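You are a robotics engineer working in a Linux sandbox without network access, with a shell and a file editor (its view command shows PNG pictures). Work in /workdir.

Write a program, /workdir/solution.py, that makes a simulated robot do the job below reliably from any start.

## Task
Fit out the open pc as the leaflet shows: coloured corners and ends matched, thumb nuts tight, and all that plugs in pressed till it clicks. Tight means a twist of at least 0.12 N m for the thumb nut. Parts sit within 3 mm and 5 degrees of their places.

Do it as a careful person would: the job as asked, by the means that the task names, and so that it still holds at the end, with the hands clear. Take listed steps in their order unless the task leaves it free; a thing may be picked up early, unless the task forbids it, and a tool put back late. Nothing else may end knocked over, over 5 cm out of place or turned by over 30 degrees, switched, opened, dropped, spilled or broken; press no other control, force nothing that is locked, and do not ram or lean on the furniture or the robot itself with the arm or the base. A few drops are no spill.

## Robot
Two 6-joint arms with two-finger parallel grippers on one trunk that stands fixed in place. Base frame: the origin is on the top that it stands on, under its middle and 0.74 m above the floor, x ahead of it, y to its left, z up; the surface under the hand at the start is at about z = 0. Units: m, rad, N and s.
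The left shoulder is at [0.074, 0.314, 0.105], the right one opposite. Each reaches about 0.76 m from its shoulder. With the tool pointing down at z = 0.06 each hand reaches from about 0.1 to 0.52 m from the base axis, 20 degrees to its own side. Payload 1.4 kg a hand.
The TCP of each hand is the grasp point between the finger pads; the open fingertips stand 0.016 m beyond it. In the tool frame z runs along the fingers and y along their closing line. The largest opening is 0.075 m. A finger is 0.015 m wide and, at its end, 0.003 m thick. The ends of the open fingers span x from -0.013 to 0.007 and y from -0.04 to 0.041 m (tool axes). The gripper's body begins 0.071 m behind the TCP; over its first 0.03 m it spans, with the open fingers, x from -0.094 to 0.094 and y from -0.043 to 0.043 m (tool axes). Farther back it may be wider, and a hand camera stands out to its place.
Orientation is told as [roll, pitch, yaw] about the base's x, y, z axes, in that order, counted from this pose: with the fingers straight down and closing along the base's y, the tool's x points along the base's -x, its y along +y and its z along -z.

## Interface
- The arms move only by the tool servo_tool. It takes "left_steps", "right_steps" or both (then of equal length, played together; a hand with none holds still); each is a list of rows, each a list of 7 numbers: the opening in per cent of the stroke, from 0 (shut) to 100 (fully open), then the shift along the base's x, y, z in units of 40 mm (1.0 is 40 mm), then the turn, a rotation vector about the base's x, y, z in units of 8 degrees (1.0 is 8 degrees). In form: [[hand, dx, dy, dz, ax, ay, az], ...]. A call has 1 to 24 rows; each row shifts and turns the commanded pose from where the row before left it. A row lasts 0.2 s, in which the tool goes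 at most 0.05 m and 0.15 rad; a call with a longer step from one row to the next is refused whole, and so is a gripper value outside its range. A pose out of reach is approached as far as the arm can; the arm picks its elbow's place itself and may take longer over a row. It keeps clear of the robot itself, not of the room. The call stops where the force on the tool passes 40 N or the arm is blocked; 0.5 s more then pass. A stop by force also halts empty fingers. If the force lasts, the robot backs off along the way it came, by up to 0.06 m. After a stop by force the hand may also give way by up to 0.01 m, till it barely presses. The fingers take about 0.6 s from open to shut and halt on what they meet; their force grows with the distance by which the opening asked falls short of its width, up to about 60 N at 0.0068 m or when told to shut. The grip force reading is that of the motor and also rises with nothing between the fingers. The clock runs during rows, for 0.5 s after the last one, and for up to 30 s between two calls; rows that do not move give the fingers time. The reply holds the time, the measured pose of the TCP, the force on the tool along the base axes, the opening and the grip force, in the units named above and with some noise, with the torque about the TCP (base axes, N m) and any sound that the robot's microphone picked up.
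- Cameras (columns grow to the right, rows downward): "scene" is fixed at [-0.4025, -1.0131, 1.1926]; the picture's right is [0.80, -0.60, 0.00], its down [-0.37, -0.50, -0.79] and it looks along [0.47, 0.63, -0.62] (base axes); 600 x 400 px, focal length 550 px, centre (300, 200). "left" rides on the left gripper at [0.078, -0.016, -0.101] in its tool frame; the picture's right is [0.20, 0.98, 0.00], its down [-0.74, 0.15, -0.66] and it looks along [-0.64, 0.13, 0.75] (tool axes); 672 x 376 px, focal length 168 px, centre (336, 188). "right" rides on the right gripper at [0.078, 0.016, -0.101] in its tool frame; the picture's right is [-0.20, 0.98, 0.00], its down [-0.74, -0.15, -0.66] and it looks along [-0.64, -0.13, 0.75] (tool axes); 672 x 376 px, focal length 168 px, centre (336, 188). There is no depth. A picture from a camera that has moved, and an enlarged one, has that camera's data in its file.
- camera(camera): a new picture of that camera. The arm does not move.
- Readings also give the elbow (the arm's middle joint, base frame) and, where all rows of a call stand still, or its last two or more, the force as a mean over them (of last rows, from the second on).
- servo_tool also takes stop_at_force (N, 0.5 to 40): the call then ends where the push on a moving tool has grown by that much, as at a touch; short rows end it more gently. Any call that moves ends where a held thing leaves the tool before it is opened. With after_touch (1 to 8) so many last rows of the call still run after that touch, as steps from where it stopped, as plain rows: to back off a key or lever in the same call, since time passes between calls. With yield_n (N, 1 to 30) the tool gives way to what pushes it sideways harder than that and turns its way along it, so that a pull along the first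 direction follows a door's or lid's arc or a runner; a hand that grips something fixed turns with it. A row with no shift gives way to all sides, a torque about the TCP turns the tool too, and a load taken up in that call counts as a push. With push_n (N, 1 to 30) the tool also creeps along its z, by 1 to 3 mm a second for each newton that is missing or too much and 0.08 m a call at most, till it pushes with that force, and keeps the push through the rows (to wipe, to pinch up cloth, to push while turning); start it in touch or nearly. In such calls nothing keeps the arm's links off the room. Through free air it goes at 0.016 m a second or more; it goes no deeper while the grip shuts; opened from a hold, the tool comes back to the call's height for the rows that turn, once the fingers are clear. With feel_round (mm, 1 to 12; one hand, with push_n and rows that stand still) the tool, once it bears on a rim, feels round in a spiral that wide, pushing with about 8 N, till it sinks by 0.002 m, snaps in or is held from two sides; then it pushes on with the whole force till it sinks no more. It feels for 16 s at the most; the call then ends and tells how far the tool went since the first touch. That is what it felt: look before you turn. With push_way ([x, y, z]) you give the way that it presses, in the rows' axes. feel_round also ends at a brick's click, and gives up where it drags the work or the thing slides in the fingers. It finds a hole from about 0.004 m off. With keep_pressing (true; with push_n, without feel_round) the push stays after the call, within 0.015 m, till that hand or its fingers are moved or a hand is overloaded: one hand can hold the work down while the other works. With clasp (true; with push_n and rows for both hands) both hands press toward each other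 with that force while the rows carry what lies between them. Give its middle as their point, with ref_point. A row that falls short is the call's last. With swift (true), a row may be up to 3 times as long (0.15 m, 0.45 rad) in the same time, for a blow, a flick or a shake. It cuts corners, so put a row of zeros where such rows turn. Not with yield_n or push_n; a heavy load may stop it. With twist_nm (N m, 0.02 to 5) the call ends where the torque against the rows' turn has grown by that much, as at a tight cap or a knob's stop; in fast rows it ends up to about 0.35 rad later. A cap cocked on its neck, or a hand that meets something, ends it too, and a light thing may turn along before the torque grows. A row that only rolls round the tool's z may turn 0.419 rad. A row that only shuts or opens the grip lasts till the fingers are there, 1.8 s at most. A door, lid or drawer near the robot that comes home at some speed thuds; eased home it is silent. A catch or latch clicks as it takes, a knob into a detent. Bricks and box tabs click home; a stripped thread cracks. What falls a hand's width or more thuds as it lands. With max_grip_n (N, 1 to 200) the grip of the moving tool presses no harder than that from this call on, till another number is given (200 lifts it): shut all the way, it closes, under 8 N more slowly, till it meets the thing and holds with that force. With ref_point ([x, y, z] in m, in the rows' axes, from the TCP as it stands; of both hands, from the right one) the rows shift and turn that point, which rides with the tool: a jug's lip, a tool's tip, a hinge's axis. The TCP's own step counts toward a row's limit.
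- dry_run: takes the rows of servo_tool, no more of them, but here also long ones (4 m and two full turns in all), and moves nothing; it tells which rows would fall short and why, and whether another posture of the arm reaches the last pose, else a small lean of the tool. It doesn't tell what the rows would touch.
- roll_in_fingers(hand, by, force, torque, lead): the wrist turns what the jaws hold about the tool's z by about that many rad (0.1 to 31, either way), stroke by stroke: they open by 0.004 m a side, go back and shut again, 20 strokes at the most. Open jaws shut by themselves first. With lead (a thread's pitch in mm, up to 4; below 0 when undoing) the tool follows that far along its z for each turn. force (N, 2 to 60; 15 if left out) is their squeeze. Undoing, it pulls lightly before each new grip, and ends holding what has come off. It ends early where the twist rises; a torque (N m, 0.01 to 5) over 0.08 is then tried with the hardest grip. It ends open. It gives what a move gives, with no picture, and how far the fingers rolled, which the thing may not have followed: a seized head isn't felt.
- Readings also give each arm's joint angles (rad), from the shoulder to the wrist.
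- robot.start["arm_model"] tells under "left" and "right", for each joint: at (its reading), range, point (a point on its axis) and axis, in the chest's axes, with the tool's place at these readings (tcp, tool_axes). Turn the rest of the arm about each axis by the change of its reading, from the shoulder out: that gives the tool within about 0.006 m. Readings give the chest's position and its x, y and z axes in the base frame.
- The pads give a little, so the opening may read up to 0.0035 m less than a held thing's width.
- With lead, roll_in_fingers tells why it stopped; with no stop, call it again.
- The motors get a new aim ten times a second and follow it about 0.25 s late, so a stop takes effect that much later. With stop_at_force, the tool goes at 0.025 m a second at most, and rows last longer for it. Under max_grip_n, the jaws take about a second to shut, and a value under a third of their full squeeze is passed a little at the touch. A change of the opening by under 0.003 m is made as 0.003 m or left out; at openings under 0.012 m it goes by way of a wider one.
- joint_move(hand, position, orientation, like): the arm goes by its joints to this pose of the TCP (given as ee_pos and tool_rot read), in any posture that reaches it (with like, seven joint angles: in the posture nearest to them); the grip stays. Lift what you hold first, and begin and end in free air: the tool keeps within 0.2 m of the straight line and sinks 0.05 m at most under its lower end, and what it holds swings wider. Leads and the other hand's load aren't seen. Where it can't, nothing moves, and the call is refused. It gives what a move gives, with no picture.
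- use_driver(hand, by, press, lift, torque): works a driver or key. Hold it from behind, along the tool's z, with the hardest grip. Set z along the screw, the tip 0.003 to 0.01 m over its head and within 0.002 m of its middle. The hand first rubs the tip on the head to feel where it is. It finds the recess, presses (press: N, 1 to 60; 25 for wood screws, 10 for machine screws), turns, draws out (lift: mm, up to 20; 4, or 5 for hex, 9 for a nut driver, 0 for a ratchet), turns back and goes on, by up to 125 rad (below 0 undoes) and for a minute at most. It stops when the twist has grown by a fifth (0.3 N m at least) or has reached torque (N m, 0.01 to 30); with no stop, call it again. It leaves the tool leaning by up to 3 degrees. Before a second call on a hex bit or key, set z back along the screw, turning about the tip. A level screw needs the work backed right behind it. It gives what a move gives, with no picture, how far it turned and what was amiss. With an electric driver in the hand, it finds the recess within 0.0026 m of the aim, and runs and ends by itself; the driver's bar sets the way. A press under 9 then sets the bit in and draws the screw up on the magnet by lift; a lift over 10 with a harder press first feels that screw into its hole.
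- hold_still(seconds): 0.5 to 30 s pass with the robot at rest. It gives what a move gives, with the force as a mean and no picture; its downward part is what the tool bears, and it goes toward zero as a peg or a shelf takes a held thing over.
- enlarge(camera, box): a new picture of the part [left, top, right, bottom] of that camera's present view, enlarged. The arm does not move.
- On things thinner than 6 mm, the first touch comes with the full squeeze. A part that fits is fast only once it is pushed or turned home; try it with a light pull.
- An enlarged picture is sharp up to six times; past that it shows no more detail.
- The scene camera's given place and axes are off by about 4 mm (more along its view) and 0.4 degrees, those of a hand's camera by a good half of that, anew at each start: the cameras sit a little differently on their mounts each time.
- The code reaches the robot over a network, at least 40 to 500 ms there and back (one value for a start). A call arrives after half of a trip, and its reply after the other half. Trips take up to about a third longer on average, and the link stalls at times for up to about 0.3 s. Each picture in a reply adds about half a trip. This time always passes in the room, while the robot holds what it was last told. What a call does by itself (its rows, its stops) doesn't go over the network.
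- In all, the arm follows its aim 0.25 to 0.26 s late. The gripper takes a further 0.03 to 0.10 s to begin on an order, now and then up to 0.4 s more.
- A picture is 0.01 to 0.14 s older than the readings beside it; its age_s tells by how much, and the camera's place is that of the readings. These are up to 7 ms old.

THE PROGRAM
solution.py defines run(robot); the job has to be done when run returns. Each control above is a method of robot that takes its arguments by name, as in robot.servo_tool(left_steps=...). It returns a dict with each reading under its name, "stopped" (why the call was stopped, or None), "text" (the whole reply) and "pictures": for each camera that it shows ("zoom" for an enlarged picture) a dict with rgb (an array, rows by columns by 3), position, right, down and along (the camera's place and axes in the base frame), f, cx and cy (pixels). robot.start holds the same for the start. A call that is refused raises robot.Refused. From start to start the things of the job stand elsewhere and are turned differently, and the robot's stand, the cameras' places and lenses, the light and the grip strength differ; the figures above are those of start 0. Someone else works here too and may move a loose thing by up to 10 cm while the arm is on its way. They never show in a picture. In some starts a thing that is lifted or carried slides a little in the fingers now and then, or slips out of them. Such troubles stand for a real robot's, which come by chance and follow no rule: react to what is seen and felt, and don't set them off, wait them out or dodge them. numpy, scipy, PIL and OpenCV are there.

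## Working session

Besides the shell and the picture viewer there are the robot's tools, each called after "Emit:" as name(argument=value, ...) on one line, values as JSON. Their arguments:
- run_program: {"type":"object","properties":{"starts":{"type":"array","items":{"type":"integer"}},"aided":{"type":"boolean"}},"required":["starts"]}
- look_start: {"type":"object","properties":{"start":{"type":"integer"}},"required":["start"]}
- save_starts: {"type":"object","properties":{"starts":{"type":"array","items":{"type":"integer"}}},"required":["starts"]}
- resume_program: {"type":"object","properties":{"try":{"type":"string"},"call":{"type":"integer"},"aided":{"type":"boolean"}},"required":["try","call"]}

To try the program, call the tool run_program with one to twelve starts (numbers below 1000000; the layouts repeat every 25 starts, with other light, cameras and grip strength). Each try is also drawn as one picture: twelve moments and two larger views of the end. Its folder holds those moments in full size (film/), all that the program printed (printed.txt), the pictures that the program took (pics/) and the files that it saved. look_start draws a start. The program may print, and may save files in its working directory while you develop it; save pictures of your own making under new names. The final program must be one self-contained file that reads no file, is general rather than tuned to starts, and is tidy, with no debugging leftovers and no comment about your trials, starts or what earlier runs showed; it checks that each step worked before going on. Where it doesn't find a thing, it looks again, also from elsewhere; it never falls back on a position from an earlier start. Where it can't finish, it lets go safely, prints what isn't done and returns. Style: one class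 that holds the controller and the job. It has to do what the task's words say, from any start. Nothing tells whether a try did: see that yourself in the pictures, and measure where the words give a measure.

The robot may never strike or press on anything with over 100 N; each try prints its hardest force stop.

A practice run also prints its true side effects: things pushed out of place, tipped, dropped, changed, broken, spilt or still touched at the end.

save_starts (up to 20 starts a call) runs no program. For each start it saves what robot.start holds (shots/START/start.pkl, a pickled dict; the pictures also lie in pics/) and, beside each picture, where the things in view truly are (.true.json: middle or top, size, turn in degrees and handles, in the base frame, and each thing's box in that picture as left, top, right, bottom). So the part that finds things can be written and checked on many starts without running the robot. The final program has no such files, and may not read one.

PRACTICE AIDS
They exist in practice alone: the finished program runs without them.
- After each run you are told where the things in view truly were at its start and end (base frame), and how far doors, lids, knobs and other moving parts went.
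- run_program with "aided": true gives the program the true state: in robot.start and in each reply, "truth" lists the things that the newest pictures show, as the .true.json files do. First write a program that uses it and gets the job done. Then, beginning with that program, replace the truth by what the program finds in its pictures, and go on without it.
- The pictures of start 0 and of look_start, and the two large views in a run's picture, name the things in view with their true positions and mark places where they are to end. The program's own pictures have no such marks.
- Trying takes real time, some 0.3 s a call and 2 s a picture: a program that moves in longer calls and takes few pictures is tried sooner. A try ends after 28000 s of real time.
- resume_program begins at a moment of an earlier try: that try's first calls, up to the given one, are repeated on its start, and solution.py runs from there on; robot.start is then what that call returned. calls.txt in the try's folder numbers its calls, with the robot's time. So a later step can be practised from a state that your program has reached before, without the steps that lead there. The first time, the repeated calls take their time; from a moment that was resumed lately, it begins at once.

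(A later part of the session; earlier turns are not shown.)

```bash
cd /workdir; ls; wc -l src/*.py
```

```text
__pycache__
dev
exp
mk.sh
pics
runs
shots
solution.py
src
src_c10
src_c11
src_c6
src_c7
src_c8
src_c9
start0
survey.py
survey2.py
   103 src/a_head.py
    96 src/b_solids.py
   233 src/c_models.py
   240 src/d_vision.py
   361 src/d_vision2.py
   235 src/e_arm.py
    55 src/f_map.py
    51 src/f_plan.py
   296 src/g_robot.py
   147 src/h_calib.py
   155 src/i_find.py
   230 src/j_plan.py
    96 src/k_work.py
   200 src/l_look.py
   309 src/m_hand.py
   109 src/n_job.py
  2916 total
```

```bash
cd /workdir; cat src/k_work.py
```

```text
    # ------------------------------------------------------------ moving finely

    def ease(self, arm, joints, rest=3):
        """A short smooth move of the command to these joint angles."""
        start = unchain(arm.side, arm.aim)
        step = gap(arm.aim, chain(arm.side, joints).tool)
        count = 4 + int(max(length(step[:3]) / 0.06, length(step[3:]) / 0.02))
        shares = (1 - np.cos(np.arange(1, count + 1) * math.pi / count)) / 2
        return self.send(arm, chain(arm.side, start + shares[:, None] * (joints - start)).tool, rest)

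    def learn(self, arm, tool):
        """Learns by how much the joints trail on their way to this pose; gives what is left to go."""
        arm.trim = np.clip(arm.trim + 0.8 * (self.solve(arm, tool) - arm.joints - arm.play), -0.1, 0.1)
        here = self.tool(arm)
        trace('   step z %.1f left' % (here[2, 3] / MM), (tool - here)[:3, 3] / MM, 'rot', gap(here, tool)[:3] / DEG, 'F', arm.force, 'lead', (unchain(arm.side, arm.aim) - arm.joints) * 1e3, level=2)  #dbg
        return Record(shift=(tool - here)[:3, 3], turn=length(gap(here, tool)[:3]))

    def step_to(self, arm, tool):
        self.unhindered(arm, self.ease(arm, self.solve(arm, tool) + arm.trim))
        return self.learn(arm, tool)

    def strain(self, arm, way):
        """The force with which the hand pushes this way, beyond what friction may take."""
        here = self.tool(arm)
        slope = (self.solve(arm, shifted(here, MM * way)) - self.solve(arm, here)) / MM
        led = (STIFFNESS * (unchain(arm.side, arm.aim) - arm.joints)) @ slope - FRICTION @ np.abs(slope)
        return min(led, -arm.force @ way - 1.5)

    def relax(self, arm):
        """Takes the push off the hand and leaves it where it is."""
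        arm.trim = np.zeros(6)
        self.ease(arm, arm.joints, 2)

    def steer(self, arm, tool, within, weights=1):
        """Brings the tool to this pose in free air."""
        for _ in range(7):
            left = self.step_to(arm, tool)
            if length(left.shift * weights) < within and left.turn < 12 * within:
                break

    def creep(self, arm, tool, stride):
        """Goes straight to this pose step by step; gives how far short of it something stopped the hand."""
        start = self.tool(arm)[:3, 3]
        way, distance = unit(tool[:3, 3] - start), length(tool[:3, 3] - start)
        left, stalls = distance, 0
        for _ in range(int(distance / stride) + 10):
            before = left
            self.step_to(arm, shifted(tool, -way * max(left - stride, 0)))
            left, strain = (tool[:3, 3] - self.tool(arm)[:3, 3]) @ way, self.strain(arm, way)
            stalls = (stalls + 1 + (strain > 4)) * (before - left < 0.4 * stride and strain > 1)
            if left < 0.6 * MM or stalls > 1:
                break
        return left

    def stir(self, arm):
        """Bears down lightly and pushes round in a widening circle, so that what rests on a rim may find its way in."""
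        joints, turns = arm.joints, np.linspace(0, 1, 18)
        forces = spin(Z, 5 * math.pi * turns)[..., X] * np.interp(turns, [0, 0.1, 0.9, 1], [0, 3, 6, 0])[:, None] - 5 * UP
        aims = joints + np.array([deflection(arm.side, joints, force) for force in forces])
        self.unhindered(arm, self.send(arm, np.r_[self.paced(arm, aims[:1]), chain(arm.side, aims[1:]).tool], 1))

    def press(self, arm, most, aside, clicks):
        """Presses the held part down ever harder, and with a force aside, till more clicks are heard or the force is at its most."""
        joints = arm.joints
        lean = lambda force: self.ease(arm, joints + deflection(arm.side, joints, force), 2)
        for force in (8, 16, 22, 27, 31, 35, 38, 41, 44, 47, 50):
            halted = lean(aside - force * UP)["halt"]
            trace('   press', force, 'moved', (self.tool(arm) - self.links(arm, joints).tool)[:3, 3] / MM, 'F', arm.force, level=1.5)  #dbg
            if halted or self.clicks > clicks or arm.force[Z] > most or force > 1.4 * most:
                break
        trace('pressed', force, 'F', arm.force, 'click' if self.clicks > clicks else 'silent')  #dbg
        if force > 8:
            lean(-3 * UP)
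        self.relax(arm)

    def withdraw(self, arm, shift, rest=0):
        """Moves the hand straight by this shift, as far as the arm reaches."""
        joints = self.solve(arm, shifted(self.tool(arm), np.linspace(0, 1, 9)[1:, None] * shift))
        trim = FRICTION / STIFFNESS * np.tanh((joints[-1] - arm.joints) / 0.02)
        if arm.load:
            trim += deflection(arm.side, arm.joints, 1.5 * UP)
        joints = joints[np.minimum.accumulate(self.reach(arm, joints + trim) > 0.005)]
        if len(joints) and length(shift) > MM:
            arm.trim = trim
            self.glide(arm, joints + trim, 0.3, rest)

    def go_near(self, arm, tool):
        """Brings the tool to this pose by a clear way, the last of it slowly, and lets it settle there."""
        self.attempt = arm, self.solve(arm, tool)
        if np.abs(self.solve(arm, tool) - arm.joints).max() > 0.12:
            above = shifted(tool, self.headroom(arm, tool))
            self.travel(arm, self.solve(arm, above))
            if (above != tool).any():
                self.steer(arm, above, 4 * MM, [1, 1, 0.3])
        self.steer(arm, tool, 3 * MM)
```

```bash
cd /workdir; cat src/m_hand.py
```

```text
    # ------------------------------------------------------------ handling the parts

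    def grasp(self, arm, part, grip):
        """Shuts the fingers and checks that the part is between them."""
        opening = arm.opening
        for _ in range(3):
            self.grip(arm, 0)
            if arm.width < grip.width:
                break
        trace('closed width %.1f for %.1f' % (arm.width / MM, grip.width / MM), level=1 if abs(arm.width - grip.width + MM) > MM else 2)  #dbg
        widest = max(grip.width, grip.opening - 2 * SLACK) + (4.5 * MM if grip.width > 0.02 else 2.5 * MM)
        if self.other(arm).load:
            widest = grip.width + 1.5 * MM
        if not max(grip.width - 5.5 * MM, 0.6 * MM if grip.width > THIN else -MM) < arm.width < widest:
            self.grip(arm, opening)
            self.miss(part, "was missed by the fingers")
        arm.load = Record(part=part, pose=inverse(grip.pose), width=grip.width, sure=False, refused=False, found=0)

    def miss(self, part, why):
        """Gives up a try at a part; after two of them it is looked for anew."""
        part.misses += 1
        if part.misses > 1 and not any(arm.load for arm in self.arms):
            self.lose(part, why, doubted=True)
        raise Trouble(f"the {part.kind.name} {why}")

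    def release(self, arm):
        load, arm.load = arm.load, None
        load.part.pose = self.tool(arm) @ load.pose
        self.grip(arm, max(load.width, arm.width) + 2 * SLACK)

    def way_in(self, arm, part, tool):
        """The shift back from a grip on a part along which the open hand comes to it most freely."""
        upward = unit(UP - tool[:3, Y] * tool[Z, Y])
        ways = unit(np.array([upward, upward - tool[:3, Z], -tool[:3, Z]]))
        shifts = ways[:, None] * np.linspace(0.25, 1, 7)[:, None] * HOVER
        tools = shifted(tool, shifts.reshape(-1, 3))
        joints = self.solve(arm, tools)
        room = np.minimum(self.room(arm, joints, arm.opening),
                          room_to_hand(apply(inverse(tools) @ part.pose, part.kind.skin), arm.opening).min(1))
        reached = np.minimum.accumulate(self.reach(arm, joints).reshape(3, -1) > 0.015, 1)
        worth = np.minimum(np.minimum.accumulate(room.reshape(3, -1), 1), 3.5 * MM) + 0.1 * shifts[..., Z]
        return shifts.reshape(-1, 3)[np.where(reached, worth, -1).argmax()]

    def take(self, arm, part, grip):
        """Picks a part up, unless a close look shows it to lie otherwise."""
        self.chart()
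        self.park(self.other(arm))
        self.grip(arm, grip.opening)
        self.chart(part)
        back = self.way_in(arm, part, part.pose @ grip.approach)
        self.chart()
        self.go_near(arm, shifted(part.pose @ grip.approach, back))
        lay = self.inspect(arm, part)
        if lay is None:
            return
        self.chart(part)
        tool = lay @ grip.approach
        self.steer(arm, shifted(tool, 0.75 * back), 1.5 * MM)
        tips = apply(part.pose @ grip.approach, fingertips(arm.opening))
        low = apply(part.pose, part.kind.skin)[:, Z].max() < tips[:, Z].min() + 0.014
        beyond = 4 * MM * (low and room_over(self.levels, tips, 9).min() < 4 * MM)
        if self.creep(arm, shifted(tool, -beyond * unit(back)), 8 * MM) > 3.5 * MM + beyond:
            self.miss(part, "could not be got at")
        if beyond:
            self.relax(arm)
        self.grasp(arm, part, grip)
        self.withdraw(arm, HOVER * UP, 3)
        if arm.width > grip.width + 1.5 * MM:
            arm.load.pose = inverse(grip.approach)
        self.check_load(arm)
        if grip.width <= THIN:
            view = self.look_over(arm, part.shape, lay, 0.02)
            if fit([view], part.shape, lay, doubt(1, 2), self.scene()).found > arm.load.found:
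                self.creep(arm, tool, 8 * MM)
                self.release(arm)
                self.miss(part, "did not come up")
        part.misses = 0

    def shove(self, arm, part, tool, shift):
        """Sets the shut fingertips down in this pose and slides a part along with them, unless it lies otherwise."""
        self.chart()
        self.park(self.other(arm))
        self.grip(arm, 0)
        before = part.pose
        self.go_near(arm, shifted(tool, 0.5 * HOVER * UP))
        lay = self.inspect(arm, part)
        if lay is None:
            return
        tool = shifted(tool, apply(lay, part.shape.middle) - apply(before, part.shape.middle))
        if self.creep(arm, shifted(tool, -7 * MM * UP), 5 * MM) > 11 * MM:
            self.miss(part, "could not be got at")
        start = self.tool(arm)
        joints = self.solve(arm, shifted(start, np.linspace(0, 1, 9)[:, None] * shift))
        leads = FRICTION / STIFFNESS * np.tanh(np.gradient(joints, axis=0) / 0.003)
        leads += deflection(arm.side, joints, 2 * unit(shift) - 4 * UP)
        try:
            self.glide(arm, joints + leads, 0.15)
        finally:
            trace('shoved', (self.tool(arm) - start)[:3, 3] / MM, 'of', shift / MM, 'F', arm.force)  #dbg
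            part.pose = shifted(part.pose, (self.tool(arm) - start)[:3, 3] * [1, 1, 0])
        self.relax(arm)
        self.withdraw(arm, 1.5 * HOVER * UP, 3)
        self.inspect(arm, part)

    def set_down(self, arm, frame):
        """Stands the held part on the table."""
        self.chart()
        self.park(self.other(arm))
        self.go_near(arm, shifted(frame @ inverse(arm.load.pose), 0.5 * HOVER * UP))
        self.check_load(arm)
        if self.creep(arm, shifted(frame @ inverse(arm.load.pose), -4 * MM * UP), 5 * MM) > 11 * MM:
            raise Trouble(f"something lies where the {arm.load.part.kind.name} was to be set down")
        self.relax(arm)
        self.release(arm)
        self.withdraw(arm, HOVER * UP)

    def put_down(self, arm):
        """Lays the held part on the table, on a side of its own if the grip allows."""
        load, part = arm.load, arm.load.part
        self.chart()
        part.kind = tumbled(part.kind)
        hanging = spin(Y, np.array([-30, 0, 30]) * DEG) @ DOWNWARD @ load.pose[:3, :3]
        turns = spin(Z, np.arange(8)[:, None] * 45 * DEG) @ np.r_[part.kind.rests, hanging]
        points = apply(pose(turns.reshape(-1, 3, 3)), part.shape.skin)
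        feet = np.c_[points.mean(1)[:, :2], points[..., Z].min(1)]
        spots = self.free_spots(length(part.shape.high - part.shape.low) / 2, 5, least=-1)
        frames = pose(turns.reshape(-1, 3, 3), spots[:, None] - feet).reshape(-1, 4, 4)
        shaky = 10 * (np.arange(turns.shape[1]) >= len(part.kind.rests)) + 60 * np.ptp(points[:turns.shape[1], :, Z], axis=1)
        costs = self.rate_picks(arm, part.kind, frames, grip_of(load)).reshape(-1, len(shaky)) + shaky
        if np.isinf(costs.min()):
            raise Trouble(f"there is no place to put the {part.kind.name} down")
        self.set_down(arm, frames[costs.argmin()])

    def hand_over(self, giver, joints, grip):
        """Passes the held part to the other hand."""
        taker, part = self.other(giver), giver.load.part
        self.chart()
        self.park(taker)
        self.grip(taker, grip.opening)
        self.go_near(giver, self.links(giver, joints).tool)
        before = giver.load.pose
        self.fit_load(giver, self.load_views(giver), [])
        if length(apply(giver.load.pose @ grip.pose, PAD) - apply(before @ grip.pose, PAD)) > 6 * MM:
            return
        frame = self.feel_load(giver)
        offer = joined(part.shape, [(fingers_shape(round(giver.width, 4)), inverse(giver.load.pose))])
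        points = np.r_[part.shape.skin, apply(inverse(giver.load.pose), [[0, 0, -0.02], [0, 0, TIP]])]
        self.go_near(taker, frame @ grip.pose @ BACK)
        for back in (0.6, 0):
            self.feel_load(giver)
            view = self.look_at(taker, apply(frame, points), 0.02)
            del view.own[1]
            spread = about(pose(position=-part.shape.middle), doubt(0.6, 3 if back else 1.5))
            seen = home_in([view], offer, frame, spread, [], self.random, 0.3)
            trace('offer found %.2f' % seen.found, steps(frame, seen.pose))  #dbg
            shot([view], offer, seen.pose, [], 'offer')  #dbg
            frame = seen.pose if seen.found > 0.2 else frame
            if self.creep(taker, frame @ grip.pose @ pose(position=[0, 0, -back * HOVER]), 8 * MM) > 3 * MM:
                raise Trouble(f"the {taker.name} hand could not get at the {part.kind.name}")
        self.grasp(taker, part, grip)
        self.release(giver)
        self.withdraw(giver, -HOVER * self.tool(giver)[:3, Z])
        self.glide(giver, self.route(giver, self.parking(giver)) or [giver.joints])
        self.check_load(taker)

    def insert(self, arm, seat):
        """Brings the held part over its seat and fits it, unless a look shows that its grip won't do."""
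        load, part, kind = arm.load, arm.load.part, arm.load.part.kind
        self.chart()
        if load.refused:
            return self.show_load(arm)
        self.park(self.other(arm))
        costs = lambda: self.rate_seats(arm, kind, self.seat_poses(kind, seat), grip_of(load))[:, 0]
        turn = costs().argmin()
        place = pose(position=seat) @ kind.turns[turn]
        self.go_near(arm, holding(load, self.pc.pose @ place, kind.entry + 0.012))
        hands = self.post_witness(arm, part.shape, shifted(self.pc.pose @ place, kind.entry * UP))
        seen = self.sight_seat(hands, place)
        if not load.sure:
            return self.show_load(arm)
        if np.isinf(costs()[turn]):
            return
        self.steer(arm, holding(load, seen, kind.entry + 0.007), 1.5 * MM)
        clicks = self.clicks
        seen = self.push_home(hands, place)
        self.release(arm)
        part.pose = self.pc.pose @ place @ inverse(seen) @ part.pose
        self.withdraw(arm, 0.7 * HOVER * UP, 3)
        if kind.clicks and self.clicks <= clicks:
            self.lose(part, "came out again")
        height = 0 if kind.clicks else self.check_seated(hands, part, place)
        part.seat, part.pose = seat, shifted(self.pc.pose @ place, (height if kind.proud else 0) * UP)

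    def push_home(self, hands, place):
        """Feels the held part into its place and presses it; gives the place as the hand's readings have it."""
        arm, clicks = hands[0], self.clicks
        load, kind = arm.load, arm.load.part.kind
        seen, pecks, strays = self.sight_seat(hands, place), list(PECKS), 0
        aim = lambda: shifted(seen, seen[:3, :2] @ pecks[0])
        height = lambda: apply(inverse(seen) @ self.tool(arm) @ load.pose, load.part.shape.foot)[:, Z].max()
        deep = kind.entry > 0.01
        while pecks:
            self.steer(arm, holding(load, aim(), kind.entry + 0.003), 0.5 * MM, [1, 1, 0.25])
            self.creep(arm, holding(load, aim(), -3 * MM), 3 * MM)
            trace('touch', steps(seen, self.tool(arm) @ load.pose), 'F', arm.force, 'click' if self.clicks > clicks else '')  #dbg
            if deep and not kind.round and 0.5 * kind.entry < height() < kind.entry + 2.5 * MM:
                self.stir(arm)
                self.creep(arm, holding(load, aim(), -3 * MM), 3 * MM)
                trace('stirred', steps(seen, self.tool(arm) @ load.pose), 'F', arm.force, 'click' if self.clicks > clicks else '')  #dbg
            if self.clicks > clicks:
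                self.relax(arm)
                return seen
            seen = self.sight_seat(hands, place)
            if load.found < 0.2 and not kind.clicks:
                raise Trouble(f"the {kind.name} has shifted in the fingers")
            rise, miss = height(), (aim() - self.tool(arm) @ load.pose)[:3, 3] * [1, 1, 0]
            aside = length((seen - self.tool(arm) @ load.pose)[:2, 3])
            trace('  seen', steps(seen, self.tool(arm) @ load.pose), 'height %.1f' % (rise / MM), 'peck', pecks[0] / MM)  #dbg
            on_aim = length(miss) < (0.8 + 0.25 * strays) * MM
            shallow = not deep and rise < kind.entry + 2.5 * MM and (kind.clicks or strays or len(pecks) < len(PECKS))
            entered = (kind.proud - 3 * MM < rise < 0.65 * kind.entry + 0.2 * kind.proud
                       and aside < (2.5 if kind.round else 3.5) * MM)
            if entered or (on_aim and shallow):
                self.press(arm, kind.force, 3 * miss / max(length(miss), 0.8 * MM), clicks)
                if self.clicks > clicks or not kind.clicks:
                    return seen
                on_aim = True
            else:
                self.relax(arm)
            pecks, strays = (pecks[1:], 0) if on_aim or strays > 2 else (pecks, strays + 1)
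            self.withdraw(arm, (kind.entry + 4 * MM - min(rise, kind.entry)) * UP, 2)
            if on_aim:
                seen = self.sight_seat(hands, place)
        load.refused = True
        raise Trouble(f"the {kind.name} does not go home")

    # ------------------------------------------------------------ the thumb nuts

    def plan_strokes(self, nut):
        """The arm that can turn a nut farthest in one grip, and the tool's poses on that stroke in the nut's axes."""
        self.chart(nut)
        turns = pose(spin(Z, np.arange(0, -360, -10) * DEG), [0, 0, 0.0295])
        best = Record(worth=0)
        for arm, tilt in itertools.product(self.arms, range(0, 41, 8)):
            grips = turns @ pose(spin(Y, -tilt * DEG) @ DOWNWARD) @ pose(position=[0, 0, -TIP])
            costs = self.rate(arm, self.pc.pose @ pose(position=nut.seat) @ grips, np.full(36, 0.016), np.full(36, 0.033), 0.02)
            order = np.roll(np.arange(36), -costs.argmax())
            run = max(np.split(order, np.nonzero(np.isinf(costs[order]))[0]), key=len)[1:]
            run = run[max(len(run) - 18, 0) // 2:][:18]
            worth = (len(run) - 1) * (1 - tilt / 55) - costs[run].mean() if len(run) > 3 else 0
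            if worth > best.worth:
                best = Record(worth=worth, arm=arm, grips=grips[run])
        if best.worth == 0:
            raise Trouble("no way was found to turn the thumb nut")
        trace('strokes', best.arm.name, 'tilt %.0f' % (math.acos(-best.grips[0][Z, Z]) / DEG), 'run', len(best.grips))  #dbg
        return best.arm, best.grips

    def stroke(self, arm, tools, twist):
        """Grips a nut, turns it through these poses and goes back open; gives the angle and whether the twist stopped it."""
        start, joints = self.tool(arm), self.solve(arm, tools)
        if length((tools[0] - start)[:3, 3] * [1, 1, 0.7]) > 2.5 * MM:
            self.steer(arm, tools[0], 1.5 * MM, [1, 1, 0.6])
        leads = np.linspace(1, 1.5, len(joints))[:, None] * deflection(arm.side, joints, -2.5 * UP)
        leads[-1] = 0
        arm.opening = 0
        reply = self.send(arm, np.r_[[arm.aim], self.paced(arm, (joints + leads)[1:])], twist_nm=twist)
        tight, width, end = "torque" in str(reply["halt"]), arm.width, self.tool(arm)
        reached = length(gap(tools, end)[:, :3]).argmin()
        trace('stroke %.0f' % (length(gap(start, end)[:3]) / DEG), 'w %.1f tq' % (width / MM), arm.torque[2] * 1e3, 'F', arm.force, (start - tools[0])[:3, 3] / MM, (end - tools[reached])[:3, 3] / MM, 'tight' if tight else reply['halt'] or '', level=1.5)  #dbg
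        if not tight:
            self.unhindered(arm, reply)
        if abs(width - 0.0155) > 3 * MM:
            raise Trouble("the fingers missed the thumb nut")
        arm.opening = 0.033
        back = self.solve(arm, shifted(tools[reached::-1], np.minimum(np.arange(reached, -1, -1), 2)[:, None] * MM * UP))
        self.unhindered(arm, self.send(arm, np.r_[[arm.aim], self.paced(arm, back + arm.trim)], 1))
        if reached > 2:
            self.learn(arm, tools[0])
        return length(gap(start, end)[:3]), tight

    def tighten(self, nut):
        """Screws a nut down on its stud; tells whether it is tight."""
        arm, grips = self.plan_strokes(nut)
        place = pose(position=nut.seat)
        left = max(gap(self.pc.pose @ place, nut.pose)[5], 0)
        self.chart()
        self.park(self.other(arm))
        self.grip(arm, 0.033)
        self.go_near(arm, shifted(self.pc.pose @ place @ grips[0], (left + 0.018) * UP))
        seen = self.as_read(self.seat_views([arm], nut, place)[0], place)
        tools = lambda: shifted(seen, max(left, 0) * UP) @ grips
        stops = 0
        try:
            if self.creep(arm, tools()[0], 8 * MM) > 4 * MM:
                raise Trouble("the fingers met something over the thumb nut")
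            while stops < 2 and left > -3 * MM:
                angle, tight = self.stroke(arm, tools(), TIGHT if left > -MM else 0.8 * TIGHT)
                left -= PITCH * max(angle, 0.5) / (2 * math.pi)
                stops = stops + 1 if tight else 0
        finally:
            self.grip(arm, 0.033)
        trace('tightened: left %.1f stops %d' % (left / MM, stops))  #dbg
        self.withdraw(arm, 0.7 * HOVER * UP)
        nut.pose = shifted(self.pc.pose @ place, max(left, 0) * UP)
        hands = self.post_witness(arm, nut.shape, nut.pose)
        height = self.check_seated(hands, nut, place)
        nut.pose = shifted(self.pc.pose @ place, max(height, 0) * UP)
        return height < 1.8 * MM and stops == 2
```

```bash
cd /workdir; cat src/g_robot.py
```

```text
# ---------------------------------------------------------------- the job

class Trouble(Exception):
    """A step did not go as planned."""


class Assembler:
    """Drives both arms, keeps track of the things on the table and fits the parts into the PC."""

    def __init__(self, robot):
        self.robot = robot
        self.random = np.random.default_rng(0)
        self.arms = [Record(name=name, side=side, offsets=np.zeros(6), play=np.zeros(6), trim=np.zeros(6),
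                            load=None, opening=STROKE, joints=unchain(side, read_pose(robot.start, name)), white=None)
                     for name, side in (("left", 1), ("right", -1))]
        self.clicks = 0    # heard so far, less the pops of what came out again
        self.attempt = None    # the arm last sent to work, and its joint angles there
        self.setbacks = []    # the attempts that failed in the step at hand
        self.note(robot.start)
        for arm in self.arms:
            arm.aim = read_pose(robot.start, arm.name)
            whole = robot.start["pictures"][arm.name]
            arm.given_mount = arm.mount = inverse(arm.aim) @ camera_pose(whole)
            arm.lens = Record(f=whole["f"], centre=np.array([whole["cx"], whole["cy"]]),
                              size=np.array(whole["rgb"].shape[1::-1]))
        self.stand = np.eye(4)
        self.pc = Record(kind=None, shape=pc_shape(), pose=None, astray=False)
        self.kinds = part_kinds()
        self.things = []
        self.fixtures = relief([(fixtures_shape(), np.eye(4))], np.zeros(MAP_SIZE))[..., 0] * np.float32(1e-4)
        self.clutter = np.zeros(MAP_SIZE // 2, np.float32)
        self.ground = self.fixtures
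        self.levels = None

    # ------------------------------------------------------------ where the arms are

    def note(self, reply):
        """Takes in the readings of a reply."""
        for arm in self.arms:
            joints = read_joints(reply, arm.name, arm.side)
            arm.play = np.clip(arm.play - (joints - arm.joints), -PLAY, PLAY)
            arm.joints = joints
            arm.width = reply[arm.name + "_gripper_width"]
            arm.force = np.array(reply[arm.name + "_wrist_force"])
            arm.torque = np.array(reply[arm.name + "_ft_torque"])
        self.clicks += str(reply.get("heard")).count("snap") - str(reply.get("heard")).count("pop")
        return reply

    def other(self, arm):
        return self.arms[arm is self.arms[0]]

    def links(self, arm, joints):
        """Where the arm truly is at these readings."""
        joints = joints + arm.offsets
        links = chain(arm.side, joints + sag(arm.side, joints))
        return Record(tool=self.stand @ links.tool, points=apply(self.stand, links.points))

    def tool(self, arm):
        return self.links(arm, arm.joints + arm.play).tool

    def solve(self, arm, tool):
        """The readings at which the tool truly has this pose."""
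        joints = unchain(arm.side, inverse(self.stand) @ tool)
        return joints - sag(arm.side, joints) - arm.offsets

    def reach(self, arm, joints):
        return np.minimum(leeway(joints), leeway(joints + arm.offsets))

    def present(self, without=()):
        """All that is known to rest on the table or in the PC."""
        held = [arm.load.part for arm in self.arms if arm.load]
        return [thing for thing in [self.pc] + self.things
                if thing.pose is not None and not any(thing is t for t in [*without, *held])]

    def scene(self, without=()):
        return [(thing.shape, thing.pose) for thing in self.present(without)]

    def chart(self, *without):
        self.levels = relief(self.scene(without), self.ground)

    def room(self, arm, joints, opening, load=None, company=None):
        """The least distance of the arm and its load from the things and from company, at each row of joints."""
        links = self.links(arm, joints)
        hand = hand_skin(arm.side)
        points = hand_points(arm.side, links.tool, opening)
        room = (room_over(self.levels, points, np.where(hand.room > 0, 1, 2.5)) - hand.room).min(-1)
        _, upper, elbow, pitch, wrist, _ = np.moveaxis(links.points[..., None, :], -3, 0)
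        limbs = np.concatenate([elbow + k * (pitch - elbow) for k in np.linspace(0, 1, 6)] + [wrist], -2)
        room = np.minimum(room, room_over(self.levels, limbs).min(-1) - 0.04)
        rough = points[..., hand.room > 3 * MM, :]
        if load:
            carried = apply(links.tool @ load.pose, load.part.shape.skin)
            room = np.minimum(room, room_over(self.levels, carried).min(-1))
            rough = np.concatenate([rough, carried], -2)
        room = np.minimum(room, room_along(upper, elbow, rough).min(-1) - 0.04)
        room = np.minimum(room, 1.5 * room_to_trunk(arm.side, joints, opening))
        if company:
            room = np.minimum(room, self.room_from(company, np.concatenate([points, rough], -2), limbs))
        return room

    def room_from(self, arm, points, limbs):
        """The least distance of each row of points, and of limbs around them, from this arm."""
        links = self.links(arm, arm.joints)
        joints = np.r_[links.points[1:5], [apply(links.tool, [-0.044, 0, -0.1])]]
        bones = list(zip(joints, joints[1:]))
        room = np.min([room_along(a, b, limbs).min(-1) - 0.09 for a, b in bones]
                      + [room_along(a, b, points[..., ::5, :]).min(-1) - 0.055 for a, b in bones[:3]], 0)
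        near = length(points[:, 0] - links.tool[:3, 3]) < 0.35
        if near.any():
            local = apply(inverse(links.tool), points[near])
            beside = room_beside(hand_solids(arm.side, round(arm.width, 3)), local)
            if arm.load:
                beside = np.minimum(beside, room_beside(arm.load.part.shape.bulk, apply(inverse(arm.load.pose), local)))
            room[near] = np.minimum(room[near], beside.min(-1))
        return room

    # ------------------------------------------------------------ moving

    def send(self, arm, aims, rest=0, **options):
        """Commands these read poses, a row each; gives the reply of the last call."""
        aims = np.concatenate([[arm.aim], aims, np.repeat([aims[-1] if len(aims) else arm.aim], rest, 0)])
        moves = gap(aims[:-1], aims[1:])
        counts = np.int32(np.maximum(length(moves[:, :3]) / 0.149, length(moves[:, 3:]) / 0.049)) + 1
        aims = np.concatenate([aims[:1]] + [nudged(aim, np.outer(np.arange(1, count + 1) / count, move))
                                            for aim, move, count in zip(aims, moves, counts)])
        turns = log_rot(aims[1:, :3, :3] @ np.swapaxes(aims[:-1, :3, :3], 1, 2)) / (8 * DEG)
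        shifts = np.diff(aims[:, :3, 3], axis=0) / 0.04
        rows = np.c_[np.full(len(turns), arm.opening / STROKE * 100), shifts, turns]
        for first in range(0, len(rows), 24):
            reply = self.note(self.robot.servo_tool(**{arm.name + "_steps": rows[first:first + 24].tolist()}, **options))
            arm.aim = aims[first:first + 25][-1]
            audit(arm, reply)  #dbg
            reply["halt"] = reply["stopped"] or next((key for key in reply if "out of reach" in key), None)
            if reply["halt"]:
                self.anchor(arm)
                break
        if arm.load and "left the tool" in str(reply["halt"]):
            self.miss_load(arm)
        return reply

    def unhindered(self, arm, reply):
        if reply["halt"]:
            raise Trouble(f"the {arm.name} arm was held up ({reply['halt']})")

    def paced(self, arm, waypoints, pace=1.0):
        """Read poses, a row each, that lead through these joint angles, easing in and out."""
        corners = np.r_[[unchain(arm.side, arm.aim)], waypoints]
        dense = np.concatenate([np.linspace(a, b, 20, endpoint=False) for a, b in zip(corners, corners[1:])]
                               + [corners[-1:]])
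        tools = chain(arm.side, dense).tool
        steps = gap(tools[:-1], tools[1:])
        effort = np.r_[0, np.cumsum(np.maximum(length(steps[:, :3]) / 0.145, length(steps[:, 3:]) / 0.045) + 1e-9)]
        count = max(1, math.ceil(effort[-1] / pace + min(1.5, effort[-1])))
        speeds = np.minimum(1, np.minimum(np.arange(count) + 0.8, count - np.arange(count) - 0.3) / 2)
        speeds = np.minimum(speeds * effort[-1] / speeds.sum(), 1)
        marks = np.cumsum(speeds)
        if marks[-1] < effort[-1] - 1e-6:
            marks = np.linspace(0, effort[-1], count + 1)[1:]
        return chain(arm.side, np.stack([np.interp(marks, effort, column) for column in dense.T], -1)).tool

    def glide(self, arm, waypoints, pace=1.0, rest=0):
        self.unhindered(arm, self.send(arm, self.paced(arm, waypoints, pace), rest))

    def anchor(self, arm):
        """Sets the command to where the hand is, so that it is known from here on."""
        arm.aim = here = chain(arm.side, arm.joints).tool
        angles = Rotation.from_matrix(here[:3, :3] @ DOWNWARD).as_euler("xyz")
        try:
            self.note(self.robot.joint_move(hand=arm.name, position=here[:3, 3].tolist(), orientation=angles.tolist(),
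                                            like=np.insert(arm.joints, 2, 0).tolist()))
            trace('anchored', steps(here, chain(arm.side, arm.joints).tool), 'F', arm.force, level=1.5)  #dbg
        except self.robot.Refused as refusal:
            print(f"The {arm.name} arm stays as it is: {refusal}.")

    def room_for(self, arm, joints):
        """The room that the arm, as it now is, would have at each row of joints."""
        opening = arm.width if arm.load else max(arm.opening, arm.width)
        return self.room(arm, joints, opening, arm.load, self.other(arm))

    def headroom(self, arm, tool):
        """The shift from this pose of the tool, upward or else backward, that gives the arm room to move about."""
        ways = np.r_[[UP], spin(Y, np.array([0, -35, -70, 35]) * DEG)[..., Z] @ -tool[:3, :3].T]
        shifts = ways[:, None] * np.arange(0, 0.1, 0.01)[:, None]
        joints = self.solve(arm, shifted(tool, shifts.reshape(-1, 3)))
        room, reach = (values.reshape(len(ways), -1) for values in (self.room_for(arm, joints), self.reach(arm, joints)))
        open_way = np.minimum.accumulate((reach > 0.025) & (room > min(room[0, 0], 5 * MM) - 2 * MM), 1)
        worth = np.minimum(room, 0.02) - 0.05 * length(shifts) * (3 - 2 * (ways == UP).all(1, keepdims=True))
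        return shifts.reshape(-1, 3)[np.where(open_way, worth, -1).argmax()]

    def route(self, arm, goal):
        """Waypoints from here to these joint angles that keep the arm clear, or None; ways are grown from both ends."""
        start = arm.joints
        ends = self.room_for(arm, np.array([start, goal]))
        tips = chain(arm.side, np.array([start, goal])).tool[:, :3, 3]

        def clear(a, b):
            joints = np.linspace(a, b, int(np.abs((b - a) * [2, 2, 2, 1.5, 1, 0.6]).max() / 0.07) + 3)
            away = length(chain(arm.side, joints).tool[:, None, :3, 3] - tips)
            needed = np.minimum(0.022, (ends - 2 * MM + 0.2 * away).min(1))
            return all((self.room_for(arm, joints[k::3]) >= needed[k::3]).all() for k in range(3))

        if self.reach(arm, goal) < -0.01 or ends[1] < -3 * MM:
            return None
        if clear(start, goal):
            return [goal]
        leaving, arriving = [[start]], [[goal]]
        for k in range(160):
            own, others = (leaving, arriving) if k % 2 else (arriving, leaving)
            way = own[self.random.integers(len(own)) * (k > 12)]
            lifts = self.random.normal([0, -0.25, 0.1, -0.2, 0, 0], [0.25, 0.2, 0.3, 0.25, 0.25, 0.2], (6, 6))
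            vias = way[-1] + lifts * self.random.uniform(0.3, 1.2)
            vias = vias[self.reach(arm, vias) > 0.01]
            via = vias[np.minimum(self.room_for(arm, vias), 0.06).argmax()] if len(vias) else way[-1]
            if len(vias) and clear(way[-1], via):
                own.append(way + [via])
                for rest in [others[0]] + sorted(others[1:], key=lambda rest: length(rest[-1] - via))[:3]:
                    if clear(via, rest[-1]):
                        return (own[-1] + rest[::-1])[::1 if k % 2 else -1][1:]
        return None

    def travel(self, arm, goal, rest=0):
        self.withdraw(arm, self.headroom(arm, self.tool(arm)))
        waypoints = self.route(arm, goal)
        if waypoints is None:
            raise Trouble(f"there is no clear way for the {arm.name} arm")
        self.glide(arm, waypoints, rest=rest)
        arm.trim = np.zeros(6)

    def visit(self, arm, goal, rest):
        """Goes to these joint angles if there is a clear way within the arm's reach; tells whether it got there."""
        waypoints = self.route(arm, goal)
        if waypoints is None:
            return False
        reply = self.send(arm, self.paced(arm, waypoints), rest)
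        if reply["stopped"]:
            self.unhindered(arm, reply)
        return not reply["halt"]

    def posture(self, arm, heading, radius, height, tilt):
        """Joint angles with the hand at this radius and heading (outward is positive) from its shoulder."""
        turn = spin(Z, arm.side * heading)
        place = shoulder(arm.side) * [1, 1, 0] + turn @ [radius, 0, height]
        return unchain(arm.side, pose(turn @ spin(Y, -tilt) @ DOWNWARD, place))

    def parking(self, arm):
        return self.posture(arm, 0.7, 0.18, 0.24, 0.45)

    def park(self, arm):
        goal = self.parking(arm)
        if np.abs(goal - arm.joints).max() > 0.1:
            self.travel(arm, goal)

    def grip(self, arm, opening):
        arm.opening = float(np.clip(opening, 0, STROKE))
        self.send(arm, np.zeros((0, 4, 4)), 1)

    # ------------------------------------------------------------ looking

    def picture(self, arm, middle, zoom):
        """An enlarged picture from this hand, around a pixel of its whole view."""
        size = arm.lens.size
        half = size / 2 / np.clip(zoom, 1.01, 6)
        middle = np.clip(middle, half + 0.01, size - half - 0.01)
        shot = self.robot.enlarge(camera=arm.name, box=[*(middle - half), *(middle + half)])["pictures"]["zoom"]
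        joints = unchain(arm.side, camera_pose(shot) @ inverse(arm.given_mount)) + arm.play
        tool = self.links(arm, joints).tool
        return Record(arm=arm, joints=joints, tool=tool, pose=tool @ arm.mount, own=self.robot_scene(arm, tool),
                      rgb=cv2.GaussianBlur(np.asarray(shot["rgb"], np.uint8), (0, 0), 0.7), white=arm.white,
                      f=shot["f"], centre=np.array([shot["cx"], shot["cy"]]), size=size)

    def robot_scene(self, arm, tool):
        """What a hand's camera may see of the robot: its own fingers and upper arm, and the other arm."""
        other = self.other(arm)
        theirs = self.links(other, other.joints + other.play)
        return ([(fingers_shape(round(arm.width, 4)), tool), (hand_shape(other.side, round(other.width, 4)), theirs.tool)]
                + arm_scene(self.links(arm, arm.joints))[:1] + arm_scene(theirs))

    def look_at(self, arm, points, spare=0.0):
        """A picture from this hand that holds these points, with some m to spare around them."""
        lens = arm.lens
        local = apply(inverse(self.tool(arm) @ arm.mount), points)
        pixels = np.clip(project(lens, local), 0, lens.size)
        extent = np.ptp(pixels, axis=0) + 2 * spare * lens.f / np.median(local[:, Z])
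        return self.picture(arm, (pixels.min(0) + pixels.max(0)) / 2, (lens.size / np.maximum(extent, 1)).min())

    def viewpoints(self, arm, targets, distances, lowest=0.35):
        """Joint angles, spread at random, from which the hand's camera sees a target past its fingers."""
        count = len(targets)
        draw = lambda low, high: self.random.uniform(low, high, count)
        heading, rise = draw(-math.pi, math.pi), np.arcsin(draw(lowest, 1))
        ray = -np.stack([np.cos(rise) * np.cos(heading), np.cos(rise) * np.sin(heading), np.sin(rise)], -1)
        in_camera = axes_from([0, -0.55, 1], [0, 1, 0])
        turn = axes_from(ray, self.random.normal(size=(count, 3))) @ in_camera.T
        joints = self.solve(arm, pose(turn, targets - ray * draw(*distances)[:, None]) @ inverse(arm.mount))
        return joints[(self.reach(arm, joints) > 0.08) & (np.abs(joints[:, 4] - math.pi / 2) < 0.8)]
```

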